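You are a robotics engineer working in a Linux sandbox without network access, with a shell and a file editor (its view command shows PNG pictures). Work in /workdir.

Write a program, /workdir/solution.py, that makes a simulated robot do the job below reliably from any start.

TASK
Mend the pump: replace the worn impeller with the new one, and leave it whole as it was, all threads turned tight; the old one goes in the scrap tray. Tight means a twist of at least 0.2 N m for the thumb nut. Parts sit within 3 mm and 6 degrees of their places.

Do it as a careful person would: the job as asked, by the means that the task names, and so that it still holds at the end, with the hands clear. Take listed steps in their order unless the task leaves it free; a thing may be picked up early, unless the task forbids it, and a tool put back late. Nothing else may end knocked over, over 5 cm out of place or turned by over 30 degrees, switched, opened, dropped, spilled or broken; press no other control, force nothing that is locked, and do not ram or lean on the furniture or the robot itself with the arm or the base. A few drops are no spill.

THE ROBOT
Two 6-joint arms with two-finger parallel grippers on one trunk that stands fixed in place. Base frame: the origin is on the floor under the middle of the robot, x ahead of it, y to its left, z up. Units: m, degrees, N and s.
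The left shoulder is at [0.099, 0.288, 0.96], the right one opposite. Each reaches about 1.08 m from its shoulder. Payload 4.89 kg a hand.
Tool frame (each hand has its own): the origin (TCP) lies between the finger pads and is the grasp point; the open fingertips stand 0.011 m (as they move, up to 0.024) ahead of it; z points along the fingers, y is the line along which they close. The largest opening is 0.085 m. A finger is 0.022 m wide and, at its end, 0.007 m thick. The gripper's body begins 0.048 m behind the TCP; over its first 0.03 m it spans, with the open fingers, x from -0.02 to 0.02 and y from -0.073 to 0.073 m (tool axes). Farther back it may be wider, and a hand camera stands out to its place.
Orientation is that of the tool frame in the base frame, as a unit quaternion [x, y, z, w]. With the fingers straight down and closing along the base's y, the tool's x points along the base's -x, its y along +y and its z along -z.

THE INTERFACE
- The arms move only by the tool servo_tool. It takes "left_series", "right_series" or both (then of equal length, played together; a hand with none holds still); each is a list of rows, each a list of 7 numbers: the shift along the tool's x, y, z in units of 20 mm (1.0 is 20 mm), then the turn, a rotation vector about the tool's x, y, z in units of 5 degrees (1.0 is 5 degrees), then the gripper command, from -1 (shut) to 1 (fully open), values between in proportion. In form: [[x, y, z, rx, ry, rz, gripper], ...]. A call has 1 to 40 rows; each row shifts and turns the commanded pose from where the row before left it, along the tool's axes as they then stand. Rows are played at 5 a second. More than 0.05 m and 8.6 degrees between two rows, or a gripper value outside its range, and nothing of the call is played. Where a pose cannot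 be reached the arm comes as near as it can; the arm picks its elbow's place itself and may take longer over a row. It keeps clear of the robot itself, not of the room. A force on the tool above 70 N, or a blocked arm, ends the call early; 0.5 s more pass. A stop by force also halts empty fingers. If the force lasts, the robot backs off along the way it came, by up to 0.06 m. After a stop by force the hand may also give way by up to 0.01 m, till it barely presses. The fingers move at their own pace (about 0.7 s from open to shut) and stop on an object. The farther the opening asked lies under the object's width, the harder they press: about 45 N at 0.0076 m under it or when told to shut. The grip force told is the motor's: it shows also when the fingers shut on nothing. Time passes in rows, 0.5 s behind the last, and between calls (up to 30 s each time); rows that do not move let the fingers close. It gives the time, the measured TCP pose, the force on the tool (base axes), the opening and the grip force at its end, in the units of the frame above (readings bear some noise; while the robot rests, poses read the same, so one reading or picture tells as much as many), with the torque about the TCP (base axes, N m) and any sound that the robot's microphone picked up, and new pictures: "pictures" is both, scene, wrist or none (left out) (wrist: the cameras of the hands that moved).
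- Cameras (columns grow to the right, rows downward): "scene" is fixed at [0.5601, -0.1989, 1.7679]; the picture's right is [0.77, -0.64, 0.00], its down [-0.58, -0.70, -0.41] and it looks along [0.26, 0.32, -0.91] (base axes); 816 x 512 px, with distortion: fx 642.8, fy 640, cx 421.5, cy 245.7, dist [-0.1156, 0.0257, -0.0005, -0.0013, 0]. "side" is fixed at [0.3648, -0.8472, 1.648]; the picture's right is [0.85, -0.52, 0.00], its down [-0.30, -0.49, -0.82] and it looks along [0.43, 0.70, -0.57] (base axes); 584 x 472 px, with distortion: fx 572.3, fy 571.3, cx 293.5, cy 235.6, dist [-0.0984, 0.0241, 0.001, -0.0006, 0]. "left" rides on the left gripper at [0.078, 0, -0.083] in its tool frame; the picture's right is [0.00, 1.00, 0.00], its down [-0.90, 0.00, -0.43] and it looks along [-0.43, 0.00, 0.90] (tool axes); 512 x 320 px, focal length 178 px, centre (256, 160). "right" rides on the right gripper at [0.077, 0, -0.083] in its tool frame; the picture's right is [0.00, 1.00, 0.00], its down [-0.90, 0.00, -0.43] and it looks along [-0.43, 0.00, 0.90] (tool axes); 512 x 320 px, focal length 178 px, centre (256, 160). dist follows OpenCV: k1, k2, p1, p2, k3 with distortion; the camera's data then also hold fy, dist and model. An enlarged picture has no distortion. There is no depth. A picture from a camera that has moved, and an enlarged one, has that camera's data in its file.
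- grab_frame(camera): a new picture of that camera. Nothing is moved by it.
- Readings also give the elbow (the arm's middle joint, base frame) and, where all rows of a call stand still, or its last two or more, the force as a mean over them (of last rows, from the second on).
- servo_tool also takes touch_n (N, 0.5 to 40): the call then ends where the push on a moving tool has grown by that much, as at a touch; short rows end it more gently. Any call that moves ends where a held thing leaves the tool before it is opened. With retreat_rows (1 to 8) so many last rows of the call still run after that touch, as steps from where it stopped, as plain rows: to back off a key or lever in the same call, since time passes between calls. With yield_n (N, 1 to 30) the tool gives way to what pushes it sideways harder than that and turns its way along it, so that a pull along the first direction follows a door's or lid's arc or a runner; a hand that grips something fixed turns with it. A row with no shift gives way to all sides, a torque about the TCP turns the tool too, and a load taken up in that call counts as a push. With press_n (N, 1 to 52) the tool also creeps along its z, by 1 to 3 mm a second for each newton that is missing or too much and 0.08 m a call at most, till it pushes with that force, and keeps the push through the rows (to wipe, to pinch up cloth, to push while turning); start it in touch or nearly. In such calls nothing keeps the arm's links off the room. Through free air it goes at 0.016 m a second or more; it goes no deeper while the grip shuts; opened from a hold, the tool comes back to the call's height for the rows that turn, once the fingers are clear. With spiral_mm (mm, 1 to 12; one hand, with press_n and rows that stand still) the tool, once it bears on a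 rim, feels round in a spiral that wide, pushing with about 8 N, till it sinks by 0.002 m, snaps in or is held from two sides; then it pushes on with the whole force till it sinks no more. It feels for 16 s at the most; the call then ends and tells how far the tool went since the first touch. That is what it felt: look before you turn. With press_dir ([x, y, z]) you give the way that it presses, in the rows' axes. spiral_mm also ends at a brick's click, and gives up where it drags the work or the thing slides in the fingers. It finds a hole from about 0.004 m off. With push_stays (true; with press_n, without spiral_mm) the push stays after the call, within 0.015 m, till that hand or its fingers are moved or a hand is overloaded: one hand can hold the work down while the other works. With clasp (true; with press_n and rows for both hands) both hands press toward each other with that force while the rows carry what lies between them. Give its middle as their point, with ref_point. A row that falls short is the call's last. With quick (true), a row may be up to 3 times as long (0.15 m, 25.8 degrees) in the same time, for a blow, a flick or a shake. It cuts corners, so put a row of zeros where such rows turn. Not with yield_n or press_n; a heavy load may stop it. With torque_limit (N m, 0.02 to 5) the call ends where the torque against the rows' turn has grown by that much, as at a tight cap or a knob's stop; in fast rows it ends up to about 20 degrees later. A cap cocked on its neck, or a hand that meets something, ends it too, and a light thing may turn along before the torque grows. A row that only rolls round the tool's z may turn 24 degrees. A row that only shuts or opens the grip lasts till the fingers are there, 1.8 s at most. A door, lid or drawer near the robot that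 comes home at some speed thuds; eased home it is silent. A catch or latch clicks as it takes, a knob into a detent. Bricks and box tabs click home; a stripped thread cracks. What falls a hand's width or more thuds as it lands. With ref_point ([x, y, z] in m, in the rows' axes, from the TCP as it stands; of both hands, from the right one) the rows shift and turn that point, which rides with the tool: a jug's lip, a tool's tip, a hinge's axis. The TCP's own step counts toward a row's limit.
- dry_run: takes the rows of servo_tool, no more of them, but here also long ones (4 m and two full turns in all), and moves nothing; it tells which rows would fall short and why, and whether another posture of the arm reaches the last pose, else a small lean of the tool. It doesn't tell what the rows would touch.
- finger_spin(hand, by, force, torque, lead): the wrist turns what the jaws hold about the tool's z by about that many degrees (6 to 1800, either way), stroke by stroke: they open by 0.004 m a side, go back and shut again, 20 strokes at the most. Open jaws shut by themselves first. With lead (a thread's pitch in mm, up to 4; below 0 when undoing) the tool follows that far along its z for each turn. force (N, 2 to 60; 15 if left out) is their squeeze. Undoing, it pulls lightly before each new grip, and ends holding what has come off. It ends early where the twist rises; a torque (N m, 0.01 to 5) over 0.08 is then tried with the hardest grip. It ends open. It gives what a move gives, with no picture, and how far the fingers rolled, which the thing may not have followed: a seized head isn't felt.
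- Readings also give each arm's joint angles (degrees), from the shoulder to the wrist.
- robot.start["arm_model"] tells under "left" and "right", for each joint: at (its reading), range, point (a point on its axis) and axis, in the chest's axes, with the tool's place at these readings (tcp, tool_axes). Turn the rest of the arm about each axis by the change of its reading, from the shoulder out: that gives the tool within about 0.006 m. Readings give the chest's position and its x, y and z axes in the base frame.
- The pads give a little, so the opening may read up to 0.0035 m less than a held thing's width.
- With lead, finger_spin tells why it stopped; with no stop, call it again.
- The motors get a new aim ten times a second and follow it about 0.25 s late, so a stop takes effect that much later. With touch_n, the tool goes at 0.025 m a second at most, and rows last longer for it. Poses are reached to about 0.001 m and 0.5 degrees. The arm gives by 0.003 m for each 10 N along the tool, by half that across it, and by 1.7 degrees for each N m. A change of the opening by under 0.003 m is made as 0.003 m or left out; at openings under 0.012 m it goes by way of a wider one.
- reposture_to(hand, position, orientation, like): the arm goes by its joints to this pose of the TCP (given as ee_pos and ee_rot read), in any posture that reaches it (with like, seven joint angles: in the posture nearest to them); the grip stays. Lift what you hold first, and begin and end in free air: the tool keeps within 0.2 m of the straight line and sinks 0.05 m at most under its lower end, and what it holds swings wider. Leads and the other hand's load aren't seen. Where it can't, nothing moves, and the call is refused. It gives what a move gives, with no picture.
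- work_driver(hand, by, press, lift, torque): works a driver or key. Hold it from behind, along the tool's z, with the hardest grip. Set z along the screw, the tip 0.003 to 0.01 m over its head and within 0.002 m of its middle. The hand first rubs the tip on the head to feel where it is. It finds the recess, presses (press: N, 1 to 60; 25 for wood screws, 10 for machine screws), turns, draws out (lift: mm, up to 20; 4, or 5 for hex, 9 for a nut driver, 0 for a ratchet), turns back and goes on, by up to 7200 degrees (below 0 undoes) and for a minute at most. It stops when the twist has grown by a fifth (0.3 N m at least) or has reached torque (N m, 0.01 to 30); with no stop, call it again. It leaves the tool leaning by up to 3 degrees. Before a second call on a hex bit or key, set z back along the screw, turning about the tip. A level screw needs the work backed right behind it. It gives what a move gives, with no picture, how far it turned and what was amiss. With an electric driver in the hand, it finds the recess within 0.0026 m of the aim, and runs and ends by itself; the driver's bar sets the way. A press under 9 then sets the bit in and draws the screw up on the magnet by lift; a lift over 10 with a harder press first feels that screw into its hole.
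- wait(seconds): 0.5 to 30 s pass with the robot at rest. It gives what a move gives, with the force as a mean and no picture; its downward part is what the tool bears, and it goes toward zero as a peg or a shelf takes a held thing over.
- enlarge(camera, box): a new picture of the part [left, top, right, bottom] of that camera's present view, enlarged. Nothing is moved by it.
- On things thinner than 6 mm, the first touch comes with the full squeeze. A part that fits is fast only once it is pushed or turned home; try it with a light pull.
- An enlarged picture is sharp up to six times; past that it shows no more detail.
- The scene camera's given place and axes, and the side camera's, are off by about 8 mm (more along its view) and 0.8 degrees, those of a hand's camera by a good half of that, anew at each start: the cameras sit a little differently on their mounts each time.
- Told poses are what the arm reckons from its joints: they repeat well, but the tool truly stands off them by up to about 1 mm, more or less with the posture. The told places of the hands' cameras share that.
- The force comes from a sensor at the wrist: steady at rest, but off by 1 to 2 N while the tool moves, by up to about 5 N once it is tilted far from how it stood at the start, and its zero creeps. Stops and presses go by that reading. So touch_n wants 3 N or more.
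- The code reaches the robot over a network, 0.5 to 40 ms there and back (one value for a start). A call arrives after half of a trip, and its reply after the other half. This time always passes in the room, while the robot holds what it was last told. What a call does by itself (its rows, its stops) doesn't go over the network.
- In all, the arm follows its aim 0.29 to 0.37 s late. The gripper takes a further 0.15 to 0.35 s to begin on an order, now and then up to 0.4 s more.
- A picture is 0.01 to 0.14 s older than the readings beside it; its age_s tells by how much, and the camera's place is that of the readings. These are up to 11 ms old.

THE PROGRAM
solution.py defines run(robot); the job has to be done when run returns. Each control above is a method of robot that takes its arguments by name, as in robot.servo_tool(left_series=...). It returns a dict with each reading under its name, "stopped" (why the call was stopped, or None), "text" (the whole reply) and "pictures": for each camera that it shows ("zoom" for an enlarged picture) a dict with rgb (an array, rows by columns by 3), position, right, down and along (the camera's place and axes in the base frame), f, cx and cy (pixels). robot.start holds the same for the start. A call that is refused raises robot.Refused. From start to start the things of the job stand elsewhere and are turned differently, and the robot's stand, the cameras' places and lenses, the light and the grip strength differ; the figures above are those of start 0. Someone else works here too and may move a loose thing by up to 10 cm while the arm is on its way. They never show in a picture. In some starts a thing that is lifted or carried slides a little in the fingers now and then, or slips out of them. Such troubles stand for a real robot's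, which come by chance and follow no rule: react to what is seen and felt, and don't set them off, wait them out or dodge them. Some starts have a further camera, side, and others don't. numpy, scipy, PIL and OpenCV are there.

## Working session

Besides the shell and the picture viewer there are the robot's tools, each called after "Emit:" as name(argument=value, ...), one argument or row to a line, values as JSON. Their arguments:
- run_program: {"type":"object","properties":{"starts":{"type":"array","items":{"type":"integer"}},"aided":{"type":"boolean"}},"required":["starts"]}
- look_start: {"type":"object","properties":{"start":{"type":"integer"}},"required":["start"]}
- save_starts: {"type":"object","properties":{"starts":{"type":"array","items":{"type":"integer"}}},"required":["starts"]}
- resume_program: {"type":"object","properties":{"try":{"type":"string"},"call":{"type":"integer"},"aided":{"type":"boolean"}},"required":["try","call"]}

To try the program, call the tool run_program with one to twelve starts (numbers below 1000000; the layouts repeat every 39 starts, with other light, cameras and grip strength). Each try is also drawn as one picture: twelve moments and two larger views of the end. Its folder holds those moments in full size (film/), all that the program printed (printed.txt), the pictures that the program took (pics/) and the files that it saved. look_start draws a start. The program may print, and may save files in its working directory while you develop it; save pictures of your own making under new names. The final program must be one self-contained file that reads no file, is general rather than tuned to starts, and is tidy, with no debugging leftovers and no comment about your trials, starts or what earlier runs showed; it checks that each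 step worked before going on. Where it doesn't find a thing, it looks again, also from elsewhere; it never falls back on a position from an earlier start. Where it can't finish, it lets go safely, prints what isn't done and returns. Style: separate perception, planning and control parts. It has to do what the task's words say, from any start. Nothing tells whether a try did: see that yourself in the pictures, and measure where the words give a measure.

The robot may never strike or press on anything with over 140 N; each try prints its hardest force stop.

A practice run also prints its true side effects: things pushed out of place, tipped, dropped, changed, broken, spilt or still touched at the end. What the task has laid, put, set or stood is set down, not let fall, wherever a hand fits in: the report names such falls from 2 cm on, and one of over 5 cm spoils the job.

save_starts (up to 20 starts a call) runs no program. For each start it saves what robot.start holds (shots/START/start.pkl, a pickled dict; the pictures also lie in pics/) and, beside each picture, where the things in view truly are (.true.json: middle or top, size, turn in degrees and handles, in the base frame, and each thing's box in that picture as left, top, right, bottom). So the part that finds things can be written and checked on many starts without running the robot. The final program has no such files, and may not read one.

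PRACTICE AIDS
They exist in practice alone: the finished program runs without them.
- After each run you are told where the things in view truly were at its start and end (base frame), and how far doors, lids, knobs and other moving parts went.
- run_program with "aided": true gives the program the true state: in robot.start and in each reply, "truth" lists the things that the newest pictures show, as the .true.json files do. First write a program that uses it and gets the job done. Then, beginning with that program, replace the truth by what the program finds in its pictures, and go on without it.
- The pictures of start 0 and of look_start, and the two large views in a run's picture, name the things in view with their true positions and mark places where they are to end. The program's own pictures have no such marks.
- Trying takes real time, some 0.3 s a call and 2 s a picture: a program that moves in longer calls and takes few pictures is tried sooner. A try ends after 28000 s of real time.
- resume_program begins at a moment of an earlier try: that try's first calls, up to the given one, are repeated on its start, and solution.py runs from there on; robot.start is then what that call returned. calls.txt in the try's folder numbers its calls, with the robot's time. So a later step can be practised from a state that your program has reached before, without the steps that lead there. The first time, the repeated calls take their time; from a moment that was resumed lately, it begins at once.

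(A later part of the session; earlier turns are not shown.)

```bash
cd /workdir; cat src/a_shapes.py src/b_perception.py
```

```text
"""Mend the pump: swap the worn impeller for the new one and screw the pump together again.

The parts of this file: poses, the shapes of the things, perception, planning, control, the job.
Lengths are in metres and angles in degrees; only the shapes are written down in millimetres.
"""
from dataclasses import dataclass
from functools import partial
from itertools import product

import cv2
import numpy as np
from numpy.linalg import inv, norm
from scipy.spatial.transform import Rotation

MM = 0.001


class Setback(Exception):
    """A step went wrong in a way that another attempt may mend."""


class Unfinished(Exception):
    """The job cannot be finished."""


# ======================================================================================
# Poses (4 x 4 matrices)
# ======================================================================================

def pose(position=(0, 0, 0), turn=(0, 0, 0)):
    """The pose with this position and rotation vector."""
    matrix = np.eye(4)
    matrix[:3, :3] = Rotation.from_rotvec(np.radians(turn)).as_matrix()
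    matrix[:3, 3] = position
    return matrix


def upright(position=(0, 0, 0), yaw=0.0):
    return pose(position, (0, 0, yaw))


def raised(matrix, height):
    return pose((0, 0, height)) @ matrix


def nudged(matrix, change):
    """The pose shifted by change[:3] and turned about its own origin by change[3:], in outer axes."""
    result = pose(turn=change[3:]) @ matrix
    result[:3, 3] = matrix[:3, 3] + change[:3]
    return result


def apply(matrix, points):
    return np.asarray(points) @ matrix[:3, :3].T + matrix[:3, 3]


def turn_of(matrix):
    return np.degrees(Rotation.from_matrix(matrix[:3, :3]).as_rotvec())


def yaw_of(matrix):
    """The turn about the vertical, judged by the y axis, which a tilted hand keeps level."""
    return np.degrees(np.arctan2(-matrix[0, 1], matrix[1, 1]))


def lean_of(matrix):
    """The angle between the z axis and the vertical line."""
    return np.degrees(np.arccos(min(abs(matrix[2, 2]), 1.0)))


def apart(first, second):
    """The level distance between two poses."""
    return norm(first[:2, 3] - second[:2, 3])


def wrapped(angle, period=360.0):
    return (angle + period / 2) % period - period / 2


# ======================================================================================
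# Shapes (origin in the middle of the foot, z up)
# ======================================================================================

def arc(z, radius, centre=(0, 0), span=(0, 360)):
    """Points on a level arc, as rows of x, y, z and heading."""
    count = max(int(np.ptp(span) / 22), int(radius * np.radians(np.ptp(span)) / 2.5))
    angles = span[0] + (np.arange(count) + 0.5) / count * np.ptp(span)
    return np.c_[centre[0] + radius * np.cos(np.radians(angles)),
                 centre[1] + radius * np.sin(np.radians(angles)), np.full(count, z), angles + 90]


def lines(z, *corners, spacing=2.5):
    """Points on level lines from corner to corner, as rows of x, y, z and heading."""
    rows = []
    for start, end in zip(np.array(corners[:-1], float), np.array(corners[1:], float)):
        count = max(3, int(norm(end - start) / spacing))
        heading = np.degrees(np.arctan2(end[1] - start[1], end[0] - start[0]))
        rows += [[*(start + (i + 0.5) / count * (end - start)), z, heading] for i in range(count)]
    return np.array(rows)


def rectangle(z, half_x, half_y, corner=0.0, spacing=2.5):
    """Points on the straight sides of a level rectangle whose corners may be rounded."""
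    x, y = half_x - corner, half_y - corner
    return around(2, lines(z, (half_x, -y), (half_x, y), spacing=spacing),
                  lines(z, (-x, half_y), (x, half_y), spacing=spacing))


def around(count, *edges):
    """These edges repeated evenly round the z axis."""
    edges = np.vstack(edges)
    return np.vstack([np.c_[apply(upright(yaw=yaw), edges[:, :3]), edges[:, 3] + yaw]
                      for yaw in np.arange(count) * 360 / count])


class Shape:
    """What is known of a kind of thing: its sharp edges, its bulk and how it is held.

    solids: upright cylinders (x, y, radius, bottom, top) that stand for its bulk.
    period: the turn after which it looks the same; 0 for a round thing.
    face, redness: points on its upper side and the range of log(red / green) there.
    width, tip_height: where the fingers take it, how thick it is and how high their tips are.
    softness: how far its edges may seem to be off.
    """

    def __init__(self, edges, solids, period, face=None, redness=None, width=0, tip_height=0, softness=0.35):
        edges = np.vstack(edges)
        self.points = edges[:, :3] * MM
        self.headings = edges[:, 3]
        self.tangents = np.c_[np.cos(np.radians(self.headings)), np.sin(np.radians(self.headings)),
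                              np.zeros(len(edges))]
        self.solids = np.array(solids, float) * MM
        self.radius = norm(self.points[:, :2], axis=1).max()
        self.height = self.solids[:, 4].max()
        self.period = period
        self.face = None if face is None else face[:, :3] * MM
        self.redness = redness
        self.width = width * MM
        self.tip_height = tip_height * MM
        self.softness = softness * MM


def lifted(edges, x=0, y=0, z=0):
    return [edge + [x, y, z, 0] for edge in edges]


def stacked(solids, x=0, y=0, z=0):
    return [np.add(solid, [x, y, 0, z, z]) for solid in solids]


# Where the parts sit in the pump, whose spout points along its -x.
STUD_Y, STUD_TOP = 60, 90.5
IMPELLER_Z, PLATE_Z, COVER_Z, NUT_Z = 51.8, 62, 71, 76

NUT_EDGES = [arc(17.5, 13.05), arc(17.5, 3.2), arc(6.7, 13.4)]
NUT_SOLIDS = [(0, 0, 13.2, 6.7, 17.5), (0, 0, 7, 0, 6.7)]
COVER_EDGES = [arc(49.8, 17.05), arc(45.9, 21.05), arc(4.5, 40.05),
               around(2, arc(4.9, 10.35, (0, STUD_Y), (-30, 210)),
                      lines(4.9, (8.1, 41), (8.1, 52)), lines(4.9, (-8.1, 41), (-8.1, 52)))]
SPOUT_EDGES = [lines(34.2, (-25, y), (-43, y), spacing=1) for y in (-11.8, 11.8)] + [
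    lines(z, (x, -4), (x, 4), spacing=1) for x, z in ((-44.8, 47.5), (-47.5, 47.5), (-52, 45.7))]
COVER_SOLIDS = [(0, 0, 40, 0, 4.5), (0, 0, 21, 4.5, 45.9), (0, 0, 17, 45.9, 49.8),
                (-26, 0, 10.5, 23, 45), (-34, 0, 10.5, 23, 45), (-42, 0, 10.5, 23, 45),
                (0, STUD_Y, 10.3, 0, 4.5), (0, -STUD_Y, 10.3, 0, 4.5)]
IMPELLER_EDGES = [arc(0, 27), arc(2.7, 27), arc(28, 8.85), rectangle(28, 3.3, 3.3, spacing=1.5),
                  around(4, lines(14, (8.2, 10.2), (18.1, 20.1)), lines(14, (10.2, 8.2), (20.1, 18.1)))]
IMPELLER_SOLIDS = [(0, 0, 27, 0, 2.7), (0, 0, 8.85, 2.7, 28)]
BODY_EDGES = [rectangle(8, 80, 95, spacing=6),
              around(2, arc(10.7, 3.95, (68, 83)), arc(10.7, 3.95, (68, -83))),
              lines(8, (-50, 5.9), (-61.5, 5.9), (-61.5, 15), (-78.5, 0),
                    (-61.5, -15), (-61.5, -5.9), (-50, -5.9))]
BODY_SOLIDS = ([(0, 0, 40, 8, 67), (52, 0, 14, 8, 67), (70, 0, 12, 45, 67)]
               + [(0, y, radius, 8, top) for y in (-STUD_Y, STUD_Y) for radius, top in ((3, STUD_TOP), (10, 70))]
               + [(x, y, 36, 0, 8) for x in (-54, 0, 54) for y in (-68, -23, 23, 68)])

NUT = Shape(NUT_EDGES, NUT_SOLIDS, 0, width=26.4, tip_height=5)
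COVER = Shape(COVER_EDGES + SPOUT_EDGES + [around(2, arc(4.9, 3.4, (0, STUD_Y)))], COVER_SOLIDS, 360,
              width=42, tip_height=28)
PLATE = Shape([arc(5, 39), arc(8, 39), arc(24.2, 15.2), arc(24.2, 11.85)],
              [(0, 0, 33, 0, 5), (0, 0, 39, 5, 8), (0, 0, 15.2, 8, 24.2)], 0, width=30.2, tip_height=11)
NEW_IMPELLER = Shape(IMPELLER_EDGES, IMPELLER_SOLIDS, 90, arc(28, 6.8), (-1, 0.32), width=18.2, tip_height=17)
WORN_IMPELLER = Shape(IMPELLER_EDGES, IMPELLER_SOLIDS, 90, arc(28, 6.8), (0.2, 3), width=18.2, tip_height=17)
TRAY_FLOOR, TRAY_INSIDE = 4 * MM, np.array([58, 48]) * MM
TRAY = Shape([rectangle(25, 64.7, 54.7, 10, 4), rectangle(25, 62, 52, 10, 4), rectangle(5, 61, 51, 10, 6)],
             [(x, y, 2.4, 0, 25) for x, y, _, _ in rectangle(0, 63.5, 53.5, spacing=4)], 180,
             rectangle(4, 45, 35, spacing=10), (0.55, 3), softness=1.5)
PUMP_BODY = Shape(BODY_EDGES, BODY_SOLIDS, 360)
WHOLE_PUMP = Shape(BODY_EDGES + lifted(COVER_EDGES, z=COVER_Z)
                   + lifted(NUT_EDGES[:2], y=STUD_Y, z=NUT_Z) + lifted(NUT_EDGES[:2], y=-STUD_Y, z=NUT_Z),
                   BODY_SOLIDS + stacked(COVER_SOLIDS, z=COVER_Z)
                   + stacked(NUT_SOLIDS, y=STUD_Y, z=NUT_Z) + stacked(NUT_SOLIDS, y=-STUD_Y, z=NUT_Z), 360)


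def finger_tip(gap):
    """How far the finger tips stand ahead of the TCP; the fingers swing on links as they shut."""
    return min(np.sqrt(57.15 ** 2 - (gap / MM / 2 - 4.9) ** 2) - 32, 24.3) * MM


# ======================================================================================
# Perception
# ======================================================================================

# How far a fit may go from its guess in x, y, z and in its turns about them.
STANDING = np.array([0.02, 0.02, 0.0002, 0.02, 0.02, 10])
UNSURE_HEIGHT = np.array([0.02, 0.02, 0.02, 0.02, 0.02, 10])
LOOSE = np.array([0.01, 0.01, 0.01, 10, 10, 10])
ON_STUD = np.array([2e-5, 2e-5, 0.01, 10, 10, 10])
IN_FINGERS = np.array([0.003, 0.0005, 0.003, 0.3, 4, 5])
MOUNT_PLAY = np.array([0.005, 0.005, 0.007, 0.6, 0.6, 0.6])
FIXED = np.full(6, 1e-6)
GOOD_FIT = 0.5   # the share of a thing's edges that a picture has to bear out


def camera_pose(picture):
    matrix = pose(picture["position"])
    axes = np.array([picture["right"], picture["down"], picture["along"]]).T
    matrix[:3, :3] = Rotation.from_matrix(axes).as_matrix()
    return matrix


def sample(image, pixels):
    pixels = pixels.astype(np.float32)
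    return cv2.remap(image, pixels[..., 0], pixels[..., 1], cv2.INTER_LINEAR, borderMode=cv2.BORDER_REPLICATE)


def hidden_by_solids(solids, points, eye):
    """Which points have one of these upright cylinders between them and the eye."""
    start, way = points[:, None], (eye - points)[:, None]
    rise = np.maximum(way[..., 2], 1e-6)
    enter = np.maximum((solids[:, 3] + 0.3 * MM - start[..., 2]) / rise, 0)
    leave = (solids[:, 4] - 0.3 * MM - start[..., 2]) / rise
    to_axis = solids[:, :2] - start[..., :2]
    nearest = (to_axis * way[..., :2]).sum(-1) / ((way[..., :2] ** 2).sum(-1) + 1e-12)
    nearest = np.minimum(np.maximum(nearest, enter), leave)
    miss = norm(to_axis - nearest[..., None] * way[..., :2], axis=-1)
    return ((leave > enter) & (miss < solids[:, 2] - 0.4 * MM)).any(1)


def hidden_by_fingers(gap, points, eye):
    """Which points have the gripper between them and the eye; all in the tool's frame."""
    hidden = np.zeros(len(points), bool)
    for x in np.linspace(-12, 12, 7) * MM:
        share = (x - points[:, 0]) / (eye[0] - points[:, 0] + 1e-9)
        _, y, z = (points + share[:, None] * (eye - points)).T
        back = finger_tip(gap) + MM - z
        at_finger = (abs(y) > gap / 2 - MM) & (abs(y) < gap / 2 + 10 * MM + 0.7 * back)
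        hidden |= (share > 0) & (share < 1) & (back > 0) & (at_finger | (z < -0.04))
    return hidden


class View:
    """A picture with the pose of its camera and, for a hand's camera, of the fingers in front of it."""

    def __init__(self, picture, frame, tool=None, gap=None):
        self.frame, self.tool, self.gap = frame, tool, gap
        self.load = None   # the shape and pose of a thing that the fingers hold
        self.focal = np.array([picture["f"], picture.get("fy", picture["f"])])
        self.centre = np.array([picture["cx"], picture["cy"]]) - 0.5
        self.distortion = picture.get("dist")
        self.image = cv2.GaussianBlur(np.asarray(picture["rgb"], np.float32), (0, 0), 0.8)
        self.size = np.array(self.image.shape[1::-1])
        self.faintest = max(2.5 * np.median(norm(np.diff(self.image, axis=1), axis=2)), 1.0)

    def project(self, points, mount=None):
        """Pixels of these points; mount is a trial change of the camera's pose in its own axes."""
        local = apply(inv(self.frame if mount is None else self.frame @ mount), points)
        xy = np.clip(local[..., :2] / np.maximum(local[..., 2:], 1e-3), -5, 5)
        if self.distortion is not None:
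            k1, k2, p1, p2, k3 = self.distortion
            x, y = xy[..., 0], xy[..., 1]
            r2 = np.minimum(x * x + y * y, 2.0)
            radial = 1 + r2 * (k1 + r2 * (k2 + r2 * k3))
            xy = np.stack([x * radial + 2 * p1 * x * y + p2 * (r2 + 2 * x * x),
                           y * radial + 2 * p2 * x * y + p1 * (r2 + 2 * y * y)], -1)
        return xy * self.focal + self.centre

    def holds(self, pixels):
        return ((pixels > 2) & (pixels < self.size - 3)).all(-1)

    def grain(self, point):
        """The size of a pixel at this point."""
        return norm(point - self.frame[:3, 3]) / self.focal[0]

    def sees(self, points):
        """Which points lie in the picture and are not behind the hand or its load."""
        seen = self.holds(self.project(points))
        eye = self.frame[:3, 3]
        if self.tool is not None:
            seen &= ~hidden_by_fingers(self.gap, apply(inv(self.tool), points), apply(inv(self.tool), eye))
        if self.load is not None:
            shape, place = self.load
            seen &= ~hidden_by_solids(shape.solids, apply(inv(place), points), apply(inv(place), eye))
        return seen

    def from_above(self, xs, ys, z, cell):
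        """The picture laid onto the level plane at height z (rows along x), and where it is valid."""
        grid = np.stack([*np.meshgrid(xs, ys, indexing="ij"), np.full((len(xs), len(ys)), z)], -1)
        pixels = self.project(grid)
        blur = 0.4 * cell / self.grain(grid.mean((0, 1)))
        image = cv2.GaussianBlur(self.image, (0, 0), blur) if blur > 0.5 else self.image
        return sample(image, pixels), self.holds(pixels)


def edge_field(image, valid):
    """Per cell, the doubled direction of the edge as a vector whose length is about 1 on clear edges."""
    logs = np.log(image + 15)
    along_x, along_y = cv2.Sobel(logs, -1, 0, 1) / 8, cv2.Sobel(logs, -1, 1, 0) / 8
    energy = (along_x ** 2 + along_y ** 2).sum(2)
    field = np.dstack([(along_y ** 2 - along_x ** 2).sum(2), -2 * (along_x * along_y).sum(2)])
    return (field * (valid / (energy + 0.06 ** 2))[..., None]).astype(np.float32)


def candidates(view, shape, guess, reach, swing, count):
    """Upright poses within reach and swing of the guess where the shape's edges match best."""
    cell = max(view.grain(guess[:3, 3]), min(reach / 20, shape.radius / 18), shape.radius / 40, reach / 400)
    pad, span = int(shape.radius / cell) + 2, int(reach / cell) + 1
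    xs, ys = guess[:2, 3, None] + cell * np.arange(-span - pad, span + pad + 1)
    levels = np.round(shape.points[:, 2] / (2 * MM)) * 2 * MM
    fields = {z: edge_field(*view.from_above(xs, ys, guess[2, 3] + z, cell)) for z in np.unique(levels)}
    swing = min(swing, shape.period / 2)
    steps = int(np.ceil(np.radians(swing) * shape.radius / (1.4 * cell)))
    yaws = yaw_of(guess) + np.arange(-steps, steps + 1) * swing / max(steps, 1)
    best = np.full((2 * span + 1,) * 2, -np.inf)
    best_yaw = np.zeros_like(best)
    for yaw in yaws:
        cells = np.round(apply(upright(yaw=yaw), shape.points)[:, :2] / cell).astype(int) + pad
        doubled = np.radians(2 * (shape.headings + yaw))
        score = 0
        for z, field in fields.items():
            kernel = np.zeros((2 * pad + 1, 2 * pad + 1, 2), np.float32)
            np.add.at(kernel, tuple(cells[levels == z].T), np.c_[np.cos(doubled), np.sin(doubled)][levels == z])
            score = score + cv2.matchTemplate(field, kernel, cv2.TM_CCORR)
        best_yaw[score > best] = yaw
        best = np.maximum(best, score)
    found = []
    for _ in range(count):
        i, j = np.unravel_index(best.argmax(), best.shape)
        if best[i, j] > 0:
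            found.append(upright((xs[i + pad], ys[j + pad], guess[2, 3]), best_yaw[i, j]))
        best[max(i - 4, 0):i + 5, max(j - 4, 0):j + 5] = -np.inf
    return found, cell


@dataclass
class Match:
    """Edge points of a shape, paired with the edges that a view shows near them."""
    view: View
    points: np.ndarray
    pixels: np.ndarray
    normals: np.ndarray
    weights: np.ndarray
    share: float      # of the visible edge points that are borne out
    evidence: float   # for the pose: the points that are borne out, set against those that are not


def match(view, shape, place, window):
    """Look across each visible edge of the shape, window pixels either way, for an edge in the picture."""
    world = apply(place, shape.points)
    seen = view.sees(world) & ~hidden_by_solids(shape.solids, shape.points, apply(inv(place), view.frame[:3, 3]))
    pixels = view.project(world)
    tangents = view.project(apply(place, shape.points + 1e-5 * shape.tangents)) - pixels
    tangents /= norm(tangents, axis=1, keepdims=True) + 1e-12
    normals = tangents[:, ::-1] * [-1, 1]
    steps = np.arange(-window - 1.5, window + 1.6, 0.5)
    line = pixels[:, None] + steps[:, None] * normals[:, None]
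    before, after = sample(view.image, line - tangents[:, None]), sample(view.image, line + tangents[:, None])
    profile = (before + 2 * sample(view.image, line) + after) / 4
    slope = norm(profile[:, 2:] - profile[:, :-2], axis=2)
    sideways = norm(after - before, axis=2)[:, 2:-2] / 2
    left, peak, right = slope[:, :-2], slope[:, 1:-1], slope[:, 2:]
    offset = steps[2:-2] + 0.25 * (left - right) / np.minimum(left - 2 * peak + right, -1e-6)
    is_edge = (peak > left) & (peak >= right) & (peak > view.faintest) & (sideways < 0.5 * peak)
    strength = peak / (peak + 3 * view.faintest)
    rows = np.arange(len(pixels))
    choice = np.where(is_edge, strength * np.exp(-1.1 * np.minimum(offset / window, 9) ** 2), 0).argmax(1)
    offset, kept = offset[rows, choice], seen & is_edge[rows, choice]
    borne_out = (kept & (abs(offset) < max(1.0, shape.softness / view.grain(place[:3, 3])))).sum()
    return Match(view, shape.points[kept], (pixels + offset[:, None] * normals)[kept], normals[kept],
                 strength[rows, choice][kept], borne_out / max(seen.sum(), 0.3 * len(seen)),
                 borne_out - 0.5 * (seen.sum() - borne_out))


def adjust(matches, guess, play, change, tolerance):
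    """Robust least squares for a change of the thing's pose (and, with 12 numbers, of the camera's mount)."""
    def errors(values):
        place = nudged(guess, values[:6])
        mount = pose(values[6:9], values[9:]) if len(values) > 6 else None
        return np.concatenate([((m.view.project(apply(place, m.points), mount) - m.pixels) * m.normals).sum(1)
                               for m in matches])

    strengths = np.concatenate([m.weights for m in matches])
    units = np.tile([1e-5, 1e-5, 1e-5, 0.01, 0.01, 0.01], len(play) // 6)
    for _ in range(4):
        error = errors(change)
        slopes = np.array([(errors(change + step) - error) / step.sum() for step in np.diag(units)]).T * play
        weights = strengths / (1 + (error / tolerance) ** 2) / (4 * tolerance) ** 2
        normal = slopes.T @ (slopes * weights[:, None]) + np.eye(len(play))
        change = change - play * np.linalg.solve(normal, slopes.T @ (weights * error) + change / play)
    return change


def fit(view, shape, guess, play, doubt):
    """The pose near the guess, which is off by about doubt, that fits the picture, and its match."""
    change, grain = np.zeros(6), view.grain(guess[:3, 3])
    if not shape.period:
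        play = np.r_[play[:5], FIXED[5]]
    for window in np.geomspace(max((doubt + 2 * shape.softness) / grain, 2.0), 1.5, 8):
        found = match(view, shape, nudged(guess, change), window)
        change = adjust([found], guess, play, change, max(0.3, window / 4))
    place = nudged(guess, change)
    return place, match(view, shape, place, max(2.5, shape.softness / grain))


def has_colour(view, shape, place):
    if shape.face is None:
        return True
    colours = sample(view.image, view.project(apply(place, shape.face))[None])[0]
    return shape.redness[0] < np.median(np.log((colours[:, 0] + 8) / (colours[:, 1] + 8))) < shape.redness[1]


def find(view, shape, guess, reach, swing=180, play=STANDING, allowed=lambda place: True, count=5):
    """The pose of the shape within reach of the guess, or None if the view does not show it."""
    starts, cell = candidates(view, shape, guess, reach, swing, count)
    if shape.period == 360 and swing >= 180:
        starts += [start @ upright(yaw=180) for start in starts[:2]]
    fits = [fit(view, shape, start, play, 1.2 * cell) for start in [guess, *starts]]
    fits = [(found.evidence, place) for place, found in fits
            if found.share > GOOD_FIT and allowed(place) and has_colour(view, shape, place)]
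    return max(fits, key=lambda each: each[0], default=(0, None))[1]


def calibrate(views, shape, places, guess, play):
    """The thing's pose and the correction of the camera's mount that fit all views at once.

    places holds the pose that each view gives on its own. The views are corrected in place.
    """
    play = np.r_[play, MOUNT_PLAY]
    matches = [match(view, shape, place, 2) for view, place in zip(views, places)]
    change = np.zeros(12)
    for tolerance in (20, 5, 1):
        change = adjust(matches, guess, play, change, tolerance)
    told = [view.frame for view in views]
    for window in (4, 2, 1.5, 1.5):
        mount = pose(change[6:9], change[9:])
        for view, frame in zip(views, told):
            view.frame = frame @ mount
        matches = [match(view, shape, nudged(guess, change[:6]), window) for view in views]
        for view, frame in zip(views, told):
            view.frame = frame
        change = adjust(matches, guess, play, change, max(0.3, window / 4))
    return nudged(guess, change[:6]), pose(change[6:9], change[9:]), np.mean([m.share for m in matches])


def find_in_fingers(view, shape, hold):
    """The pose of a held thing in the tool's frame, allowing for its having slid or swung between the pads."""
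    pinch = pose((0, 0, finger_tip(shape.width) - 6 * MM))
    best, found = fit(view, shape, hold, IN_FINGERS, 2 * MM)
    best_share = found.share + 0.06
    for x, z, swing in product((-8, -4, 0, 4, 8), (-4, 0, 4, 8), (-24, -16, -8, 0, 8, 16, 24)):
        slid = pinch @ pose((x * MM, 0, z * MM), (0, swing, 0)) @ inv(pinch) @ hold
        place, found = fit(view, shape, slid, 2 * IN_FINGERS, 3 * MM)
        if found.share > best_share:
            best, best_share = place, found.share
    return best if best_share > GOOD_FIT else None


class FixedCamera:
    def __init__(self, robot, name):
        self.robot, self.name = robot, name
        self.frame = camera_pose(robot.start["pictures"][name])

    def view(self):
        return View(self.robot.grab_frame(camera=self.name)["pictures"][self.name], self.frame)


class HandCamera:
    """A hand's camera. Its told pose is corrected for the play of its mount and the bias of the arm's readings."""

    def __init__(self, robot, arm):
        self.robot, self.arm = robot, arm
        self.lens = robot.grab_frame(camera=arm.side)["pictures"][arm.side]
        self.in_tool = inv(arm.tool) @ camera_pose(self.lens)
        self.mount, self.bias = np.eye(4), np.eye(4)

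    def view(self, shape=None, place=None, margin=0.0):
        """The whole picture, or an enlarged one round a shape at a pose."""
        if shape is None:
            picture = self.robot.grab_frame(camera=self.arm.side)["pictures"][self.arm.side]
        else:
            picture = self.robot.enlarge(camera=self.arm.side, box=self._box(shape, place, margin))["pictures"]["zoom"]
        view = View(picture, self.bias @ camera_pose(picture) @ self.mount, self.arm.tool, self.arm.gap)
        if self.arm.load is not None and self.arm.load.shape is not shape:
            view.load = self.arm.load.shape, self.arm.tool @ self.arm.hold
        return view

    def view_of_load(self):
        """An enlarged view of the held thing, in the tool's frame."""
        view = self.view(self.arm.load.shape, self.arm.tool @ self.arm.hold, 10 * MM)
        view.frame, view.tool = self.in_tool @ self.mount, np.eye(4)
        return view

    def _box(self, shape, place, margin):
        whole = View(self.lens, self.arm.tool @ self.in_tool @ self.mount)
        pixels = whole.project(apply(place, np.vstack([shape.points, shape.points * [-1, -1, 1]])))
        wanted = np.ptp(pixels, axis=0) + 2 * margin / whole.grain(place[:3, 3])
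        size = whole.size * np.clip((wanted / whole.size).max(), 1 / 6, 1)
        corner = np.clip((pixels.min(0) + pixels.max(0) - size) / 2, 0, whole.size - size)
        return [int(round(value)) for value in (*corner, *(corner + size))]

    def learn_bias(self, views):
        """From views all round the tool's axis, part the camera's fixed offset from the readings' bias."""
        terms = np.vstack([np.c_[view.tool[:3, :3], np.eye(3)[:, :2]] for view in views])
        offsets = np.concatenate([view.frame[:3, 3] - view.tool[:3, 3] for view in views])
        solution = np.linalg.lstsq(terms, offsets, rcond=None)[0]
        turns = Rotation.from_matrix([(inv(view.tool) @ view.frame)[:3, :3] for view in views])
        self.in_tool = pose(solution[:3], np.degrees(turns.mean().as_rotvec()))
        self.bias = pose((-solution[3], -solution[4], 0))
        for view in views:
            view.frame = self.bias @ view.frame


class Bench:
    """A map of the bench top: where it is bare, and where things stand that are no part of the job."""

    CELL = 0.005

    def __init__(self, view, pump, things):
        self.height = pump[2, 3]
        self.xs = pump[0, 3] + np.arange(-0.5, 0.5, self.CELL)
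        self.ys = np.arange(-0.9, 0.9, self.CELL)
        self.cells = np.stack(np.meshgrid(self.xs, self.ys, indexing="ij"), -1)
        image, valid = view.from_above(self.xs, self.ys, self.height, self.CELL)
        red, green, blue = np.log(image + 8).transpose(2, 0, 1)
        colour = np.dstack([red - green, blue - green, green])
        round_pump = valid & (abs(norm(self.cells - pump[:2, 3], axis=2) - 0.18) < 0.05)
        alike = valid & (abs(colour - np.median(colour[round_pump], 0)) < [0.08, 0.105, 0.5]).all(2)
        alike = cv2.morphologyEx(alike.astype(np.uint8), cv2.MORPH_OPEN, np.ones((3, 3), np.uint8))
        _, labels = cv2.connectedComponents(alike, connectivity=4)
        bare = labels == np.bincount(labels[round_pump & (labels > 0)]).argmax()
        self.top = cv2.fillConvexPoly(np.zeros_like(alike), cv2.convexHull(cv2.findNonZero(bare.astype(np.uint8))), 1)
        for thing in things:
            near = norm(self.cells - thing.place[:2, 3], axis=2) < thing.shape.radius + 0.03
            bare |= near & (self.top > 0)
        bare = cv2.morphologyEx(bare.astype(np.uint8), cv2.MORPH_CLOSE, np.ones((3, 3), np.uint8))
        self.room = cv2.distanceTransform(bare, cv2.DIST_L2, 5) * self.CELL
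        strange = cv2.morphologyEx(self.top & (1 - bare), cv2.MORPH_OPEN, np.ones((5, 5), np.uint8))
        rim = self.cells[(strange > 0) & (cv2.erode(strange, np.ones((3, 3), np.uint8)) == 0)][::2]
        self.strangers = np.c_[rim, np.full(len(rim), self.CELL), np.full(len(rim), self.height + 0.12)]

    def keep_off(self, place, radius):
        """Note that something unknown is in the way here."""
        self.room = np.minimum(self.room, norm(self.cells - place[:2, 3], axis=2) - radius)

    def carries(self, place):
        """Whether the pose lies over the bench top."""
        nearest = abs(self.xs - place[0, 3]).argmin(), abs(self.ys - place[1, 3]).argmin()
        return bool(self.top[nearest])
```

```bash
cd /workdir; cat src/c_planning.py src/d_control.py
```

```text
# ======================================================================================
# Planning
# ======================================================================================

TILTS = (0, 10, -10, 18, -18, 26, -26, 34, -34)   # of the hand about its closing line
MAX_TWIST = 168                                   # of the wrist's last joint, either way
SPARE_OPENING = 16 * MM
HOVER = 0.06


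@dataclass(eq=False)
class Thing:
    """A thing of the job: where it was last seen or left, and where it sits in the pump."""
    name: str
    shape: Shape
    place: np.ndarray = None
    seat: np.ndarray = None
    lost: bool = False

    def height_over_seat(self):
        return self.place[2, 3] - self.seat[2, 3]

    def over_seat(self):
        return (not self.lost and self.seat is not None and apart(self.place, self.seat) < 4 * MM
                and -4 * MM < self.height_over_seat() < 10 * MM)


def hand_pose(position, yaw, tilt=0.0):
    """Fingers down, the camera behind them as seen along the yaw, their tips tilted forward."""
    return upright(position, yaw) @ pose(turn=(0, 180 - tilt, 0))


class Reach:
    """Where one arm can put its hand."""

    LINKS, WRIST_ASIDE, WRIST_AHEAD, HAND = 0.817, 0.134, 0.1, 0.242
    EASY_RANGE = 0.87

    def __init__(self, start, side):
        first_joint = np.array(start["arm_model"][side]["point"][0])
        self.shoulder = np.array(start["chest position"]) + first_joint @ np.array(start["chest axes"])
        self.sense = 1 if side == "left" else -1

    def bearing(self, position):
        x, y = position[:2] - self.shoulder[:2]
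        return np.degrees(np.arctan2(y, x))

    def plane(self, tool):
        """The bearing of the upright plane in which the arm's links lie."""
        wrist = apply(tool, (0, 0, -self.HAND))
        aside = np.arcsin(min(self.WRIST_ASIDE / norm(wrist[:2] - self.shoulder[:2]), 1))
        return self.bearing(wrist) + self.sense * np.degrees(aside)

    def twist(self, tool):
        return wrapped(yaw_of(tool) - self.plane(tool))

    def twisted(self, position, twist):
        """The upright hand pose at this position with the wrist's last joint at this angle."""
        return hand_pose(position, self.plane(hand_pose(position, 0)) + twist)

    def slack(self, tool):
        """How much shorter than the straight arm the links stand."""
        in_plane = upright(yaw=-self.plane(tool)) @ pose(-self.shoulder) @ tool
        wrist = apply(in_plane, (0, 0, -self.HAND))[[0, 2]]
        ahead = np.array([-in_plane[2, 2], in_plane[0, 2]])
        return self.LINKS - norm(wrist - self.WRIST_AHEAD * ahead / norm(ahead))

    def allows(self, tool):
        return min(self.slack(tool), self.slack(raised(tool, 0.03))) > 7 * MM and abs(self.twist(tool)) < MAX_TWIST

    def drawn_in(self, tool):
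        """The pose, moved toward the shoulder as far as it takes to reach it."""
        tool = tool.copy()
        inward = self.shoulder[:2] - tool[:2, 3]
        for _ in range(500):
            if self.slack(tool) > 6 * MM:
                break
            tool[:2, 3] += inward / norm(inward) * MM
        return tool

    def way(self, start, goal, step, turn=8.0):
        """Poses from start to goal, in even steps, turning the way round that the wrist allows."""
        swing = self.twist(goal) - self.twist(start) + self.plane(goal) - self.plane(start)
        rest = turn_of(inv(start) @ upright(yaw=-swing) @ goal)
        shift = goal[:3, 3] - start[:3, 3]
        count = int(max(norm(shift) / step, (abs(swing) + norm(rest)) / turn) + 0.999) or 1
        return [nudged(start @ pose(turn=share * rest), np.r_[share * shift, 0, 0, share * swing])
                for share in np.arange(count + 1) / count]


def hand_points(gap):
    """Points on the outside of the gripper and its camera, in the tool's frame."""
    tip, half = finger_tip(gap) / MM, gap / MM / 2
    slabs = [(tip, -11, 11, half + 8), (tip - 20, -11, 11, half + 11), (tip - 40, -18, 18, half + 21),
             (-48, -20, 20, 73), (-78, -40, 40, 73), (-62, 58, 100, 22), (-100, -50, 100, 45), (-240, -60, 60, 60)]
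    return np.array([(x, y, z) for z, x0, x1, y1 in slabs
                     for x in np.linspace(x0, x1, int((x1 - x0) / 14) + 2)
                     for y in np.linspace(-y1, y1, int(y1 / 7) + 2)]) * MM


def bulk_points(shape):
    """Points round the undersides of a shape's solids."""
    angles = np.radians(np.arange(0, 360, 30))
    return np.array([(x + radius * np.cos(angle), y + radius * np.sin(angle), bottom)
                     for x, y, radius, bottom, _ in shape.solids for angle in angles])


def posts(things):
    """The things as upright cylinders: rows of x, y, radius and the height of the top."""
    rows = [np.zeros((0, 4))]
    for thing in things:
        tops = apply(thing.place, thing.shape.solids[:, [0, 1, 4]])
        rows.append(np.c_[tops[:, :2], thing.shape.solids[:, 2], tops[:, 2]])
    return np.vstack(rows)


def clearance(points, obstacles):
    obstacles = obstacles[norm(obstacles[:, :2] - points[:, :2].mean(0), axis=1) < 0.22]
    beside = norm(points[:, None, :2] - obstacles[:, :2], axis=2) - obstacles[:, 2]
    return np.maximum(beside, points[:, None, 2] - obstacles[:, 3]).min(initial=1.0)


def travel_height(way, body, obstacles, floor, margin=0.018):
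    """The lowest height of the TCP at which the body, given in the tool's frame, passes over everything."""
    height = -np.inf
    for tool in way:
        points = apply(raised(tool, -tool[2, 3]), body)
        near = norm(points[:, None, :2] - obstacles[:, :2], axis=2) < obstacles[:, 2] + margin
        height = max(height, (np.where(near, obstacles[:, 3], floor) - points[:, None, 2]).max())
    return height + margin


def awkwardness(reach, tool, body, obstacles):
    """A cost of this hand pose: infinite out of reach, high where the hand comes close to something."""
    if not reach.allows(tool):
        return np.inf
    crowding = max(0.0, 0.015 - clearance(apply(tool, body), obstacles))
    return abs(reach.twist(tool)) / 180 + 200 * crowding + 30 * max(0.0, 0.025 - reach.slack(tool))


def grip_pose(shape, yaw, tilt=0.0):
    """The tool's pose, in the thing's frame, that pinches it on its axis with the tips at their height."""
    pad = 6 * MM
    height = shape.tip_height + pad * np.cos(np.radians(tilt)) + 11 * MM * abs(np.sin(np.radians(tilt)))
    return hand_pose((0, 0, height), yaw, tilt) @ pose((0, 0, pad - finger_tip(shape.width)))


def plan_release(reach, shape, hold, goals, obstacles):
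    """Of these poses for the held thing, the one that suits the arm best, and its cost."""
    body = hand_points(shape.width + SPARE_OPENING)
    costs = [awkwardness(reach, goal @ inv(hold), body, obstacles) for goal in goals]
    return goals[int(np.argmin(costs))], min(costs)


def plan_grasp(arms, thing, tilts, obstacles, goals=None, worst=np.inf):
    """The arm and grip pose that take the thing best, and can bring it to one of the goals; or None."""
    shape = thing.shape
    body = hand_points(shape.width + SPARE_OPENING)
    best, best_cost = None, worst
    for (rank, arm), tilt, yaw in product(enumerate(arms), tilts, range(0, 360, 180 if shape is COVER else 15)):
        cost = 0.2 * rank + abs(tilt) / 12 + (0.6 if shape.period and yaw % 90 else 0)
        grip = grip_pose(shape, yaw, tilt)
        if cost < best_cost:
            cost += awkwardness(arm.reach, thing.place @ grip, body, obstacles)
        if cost < best_cost and goals is not None:
            cost += plan_release(arm.reach, shape, inv(grip), goals, obstacles[:0])[1]
        if cost < best_cost:
            best, best_cost = (arm, grip), cost
    return best


def any_yaw(position, step=15):
    return [upright(position, yaw) for yaw in range(0, 360, step)]


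def seat_poses(part):
    """The poses in which a part goes into its seat."""
    return [part.seat @ upright(yaw=yaw) for yaw in np.arange(0, 360, part.shape.period or 360)]


def free_spot(bench, shape, obstacles, reaches, near):
    """A roomy place on the bench that all these arms reach, not far from the given pose."""
    cells, room = bench.cells[::2, ::2].reshape(-1, 2), bench.room[::2, ::2].ravel()
    farthest = np.max([norm(cells - reach.shoulder[:2], axis=1) for reach in reaches], axis=0)
    usable = (room > shape.radius) & (farthest < Reach.EASY_RANGE)
    cells, room, farthest = cells[usable], room[usable], farthest[usable]
    elbow_room = (norm(cells[:, None] - obstacles[:, :2], axis=2) - obstacles[:, 2]).min(1)
    merit = (np.minimum(elbow_room - shape.radius, 0.045) + 0.6 * np.minimum(room - shape.radius, 0.08)
             - 0.08 * norm(cells - near[:2, 3], axis=1) - 0.15 * farthest)
    merit[np.minimum(room, elbow_room) < shape.radius + 0.008] = -np.inf
    if merit.max(initial=-np.inf) == -np.inf:
        raise Unfinished("there is no free place on the bench")
    return np.r_[cells[merit.argmax()], bench.height]


# ======================================================================================
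# Control
# ======================================================================================

STROKE = 2 * MAX_TWIST
STROKE_RISE = 1 * MM * STROKE / 360
THREAD_LENGTH = 6.5 * MM
NUT_OPENING = NUT.width + 9 * MM   # wider fingers would brush the cover
SNUG, TIGHT = 0.15, 0.32           # N m


class Arm:
    """One arm: its moves, its fingers and what they hold."""

    def __init__(self, robot, side):
        self.robot, self.side = robot, side
        self.reach = Reach(robot.start, side)
        self.load, self.hold = None, None   # the held thing and its pose in the tool's frame
        self._read(robot.start)
        self.aim = self.tool                # the commanded pose, from which the next row starts
        self.opening = min(self.gap, 0.085)
        self.camera = HandCamera(robot, self)

    def _read(self, reply):
        self.tool = pose(reply[f"{self.side}_ee_pos"])
        self.tool[:3, :3] = Rotation.from_quat(reply[f"{self.side}_ee_rot"]).as_matrix()
        self.gap = reply[f"{self.side}_finger_gap"]
        self.lift_force = reply[f"{self.side}_wrist_force"][2]
        self.torque = reply[f"{self.side}_ft_torque"][2]

    def _row(self, shift=(0, 0, 0), turn=(0, 0, 0)):
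        return [*(float(value) / 0.02 for value in shift), *(float(value) / 5 for value in turn),
                float(self.opening) / 0.0425 - 1]

    def _rows_to(self, goal, step):
        way = self.reach.way(self.aim, goal, step)
        changes = [inv(before) @ after for before, after in zip(way, way[1:])]
        return [self._row(change[:3, 3], turn_of(change)) for change in changes]

    def _rolling_rows(self, angle, rise=0.0, pace=24.0):
        """Rows that turn the upright hand anticlockwise, seen from above, about its own axis."""
        count = int(abs(angle) / pace + 0.999) or 1
        return [self._row((0, 0, -rise / count), (0, 0, -np.clip(angle / count, -pace, pace)))] * count

    def _play(self, rows, **options):
        """Play the rows; tells why they were stopped, if they were."""
        stopped = None
        while rows and not stopped:
            reply = self.robot.servo_tool(**{f"{self.side}_series": rows[:40]}, **options)
            self._read(reply)
            for row in np.array(rows[:40]):
                self.aim = self.aim @ pose(row[:3] * 0.02, row[3:6] * 5)
            rows, stopped = rows[40:], reply["stopped"]
            if stopped or "press_n" in options or norm(self.tool[:3, 3] - self.aim[:3, 3]) > 6 * MM:
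                self.aim = self.tool
            if self.load is not None:
                self.load.place = self.tool @ self.hold
                if self.gap < self.load.shape.width - 5 * MM:
                    thing, self.load = self.load, None
                    thing.lost = True
                    raise Setback(f"the {thing.name} slipped out of the fingers")
        return stopped

    def _heed_readings(self):
        """In free air the tool stands at its aim but for friction, so the readings correct the aim in part."""
        miss = inv(self.aim) @ self.tool
        self.aim = self.aim @ pose(0.4 * miss[:3, 3], 0.4 * turn_of(miss))

    def move(self, goal, step=0.03):
        stopped = self._play(self._rows_to(goal, step) + [self._row()])
        self._heed_readings()
        if stopped or norm(self.tool[:3, 3] - goal[:3, 3]) > 0.01:
            raise Setback(f"the {self.side} hand did not get where it should ({stopped or 'out of reach'})")

    def settle(self, goal, tolerance=0.35 * MM):
        """Move, and correct until the readings agree with the goal."""
        for _ in range(4):
            self.move(goal, 0.015)
            if apart(self.tool, goal) < tolerance and norm(turn_of(inv(self.tool) @ goal)) < 0.6:
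                return

    def feel(self, goal, step=2 * MM, force=5.0):
        """Move slowly toward the goal; tells whether something was touched on the way."""
        return bool(self._play(self._rows_to(goal, step), touch_n=force))

    def wriggle(self):
        """Press the held part down, feeling round for its hole."""
        self._play([self._row()] * 3, press_n=10, spiral_mm=3)

    def set_fingers(self, opening):
        if opening != self.opening:
            self.opening = opening
            self._play([self._row()])

    def shut_on(self, thing):
        self.set_fingers(0.0)
        for _ in range(2):
            if abs(self.gap - thing.shape.width) < 2 * MM:
                return
            self._play([self._row()] * 2)
        self.set_fingers(thing.shape.width + 9 * MM)
        raise Setback(f"the fingers did not get hold of the {thing.name}")

    def take_up(self, thing):
        """Count the thing between the shut fingers as held."""
        self.load, self.hold = thing, inv(self.tool) @ thing.place
        self.hold[1, 3] = 0

    def release(self, opening):
        self.load = None
        self.set_fingers(opening)

    def regrip_nut(self, nut, twist):
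        """Let go of a nut on its stud, wind the wrist to this twist, and grip it again."""
        position = apply(raised(nut.seat, nut.height_over_seat()) @ grip_pose(NUT, 0), (0, 0, 0))
        self.set_fingers(NUT_OPENING)
        now = self.reach.twist(self.aim)
        self._play(self._rows_to(self.reach.twisted(position, now), 5 * MM) + self._rolling_rows(twist - now))
        self._heed_readings()
        self.shut_on(nut)

    def undo_stroke(self):
        """Turn the gripped nut one stroke up its thread, then pull lightly; tells whether it came free."""
        pull, height, force = 3 * MM, self.tool[2, 3] + STROKE_RISE, self.lift_force
        if self._play(self._rolling_rows(STROKE, STROKE_RISE) + [self._row((0, 0, -pull))] + [self._row()] * 2):
            raise Setback("the nut does not turn")
        if self.tool[2, 3] - height > 0.6 * pull and force - self.lift_force < 3:
            return True
        self._play([self._row((0, 0, pull))])
        return False

    def tighten_stroke(self):
        """Turn the gripped nut one stroke down its thread, pressing lightly; tells whether it became snug."""
        return bool(self._play([self._row((0, 0, MM))] + self._rolling_rows(-STROKE, -STROKE_RISE), torque_limit=SNUG))

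    def tighten(self):
        """Turn the gripped nut slowly until it bears the twist; tells whether it did so almost at once."""
        twist, torque = self.reach.twist(self.tool), self.torque
        if self._play(self._rolling_rows(-170, 0, 4.5), torque_limit=TIGHT):
            return twist - self.reach.twist(self.tool) < 15
        return abs(self.torque - torque) > 0.8 * TIGHT
```

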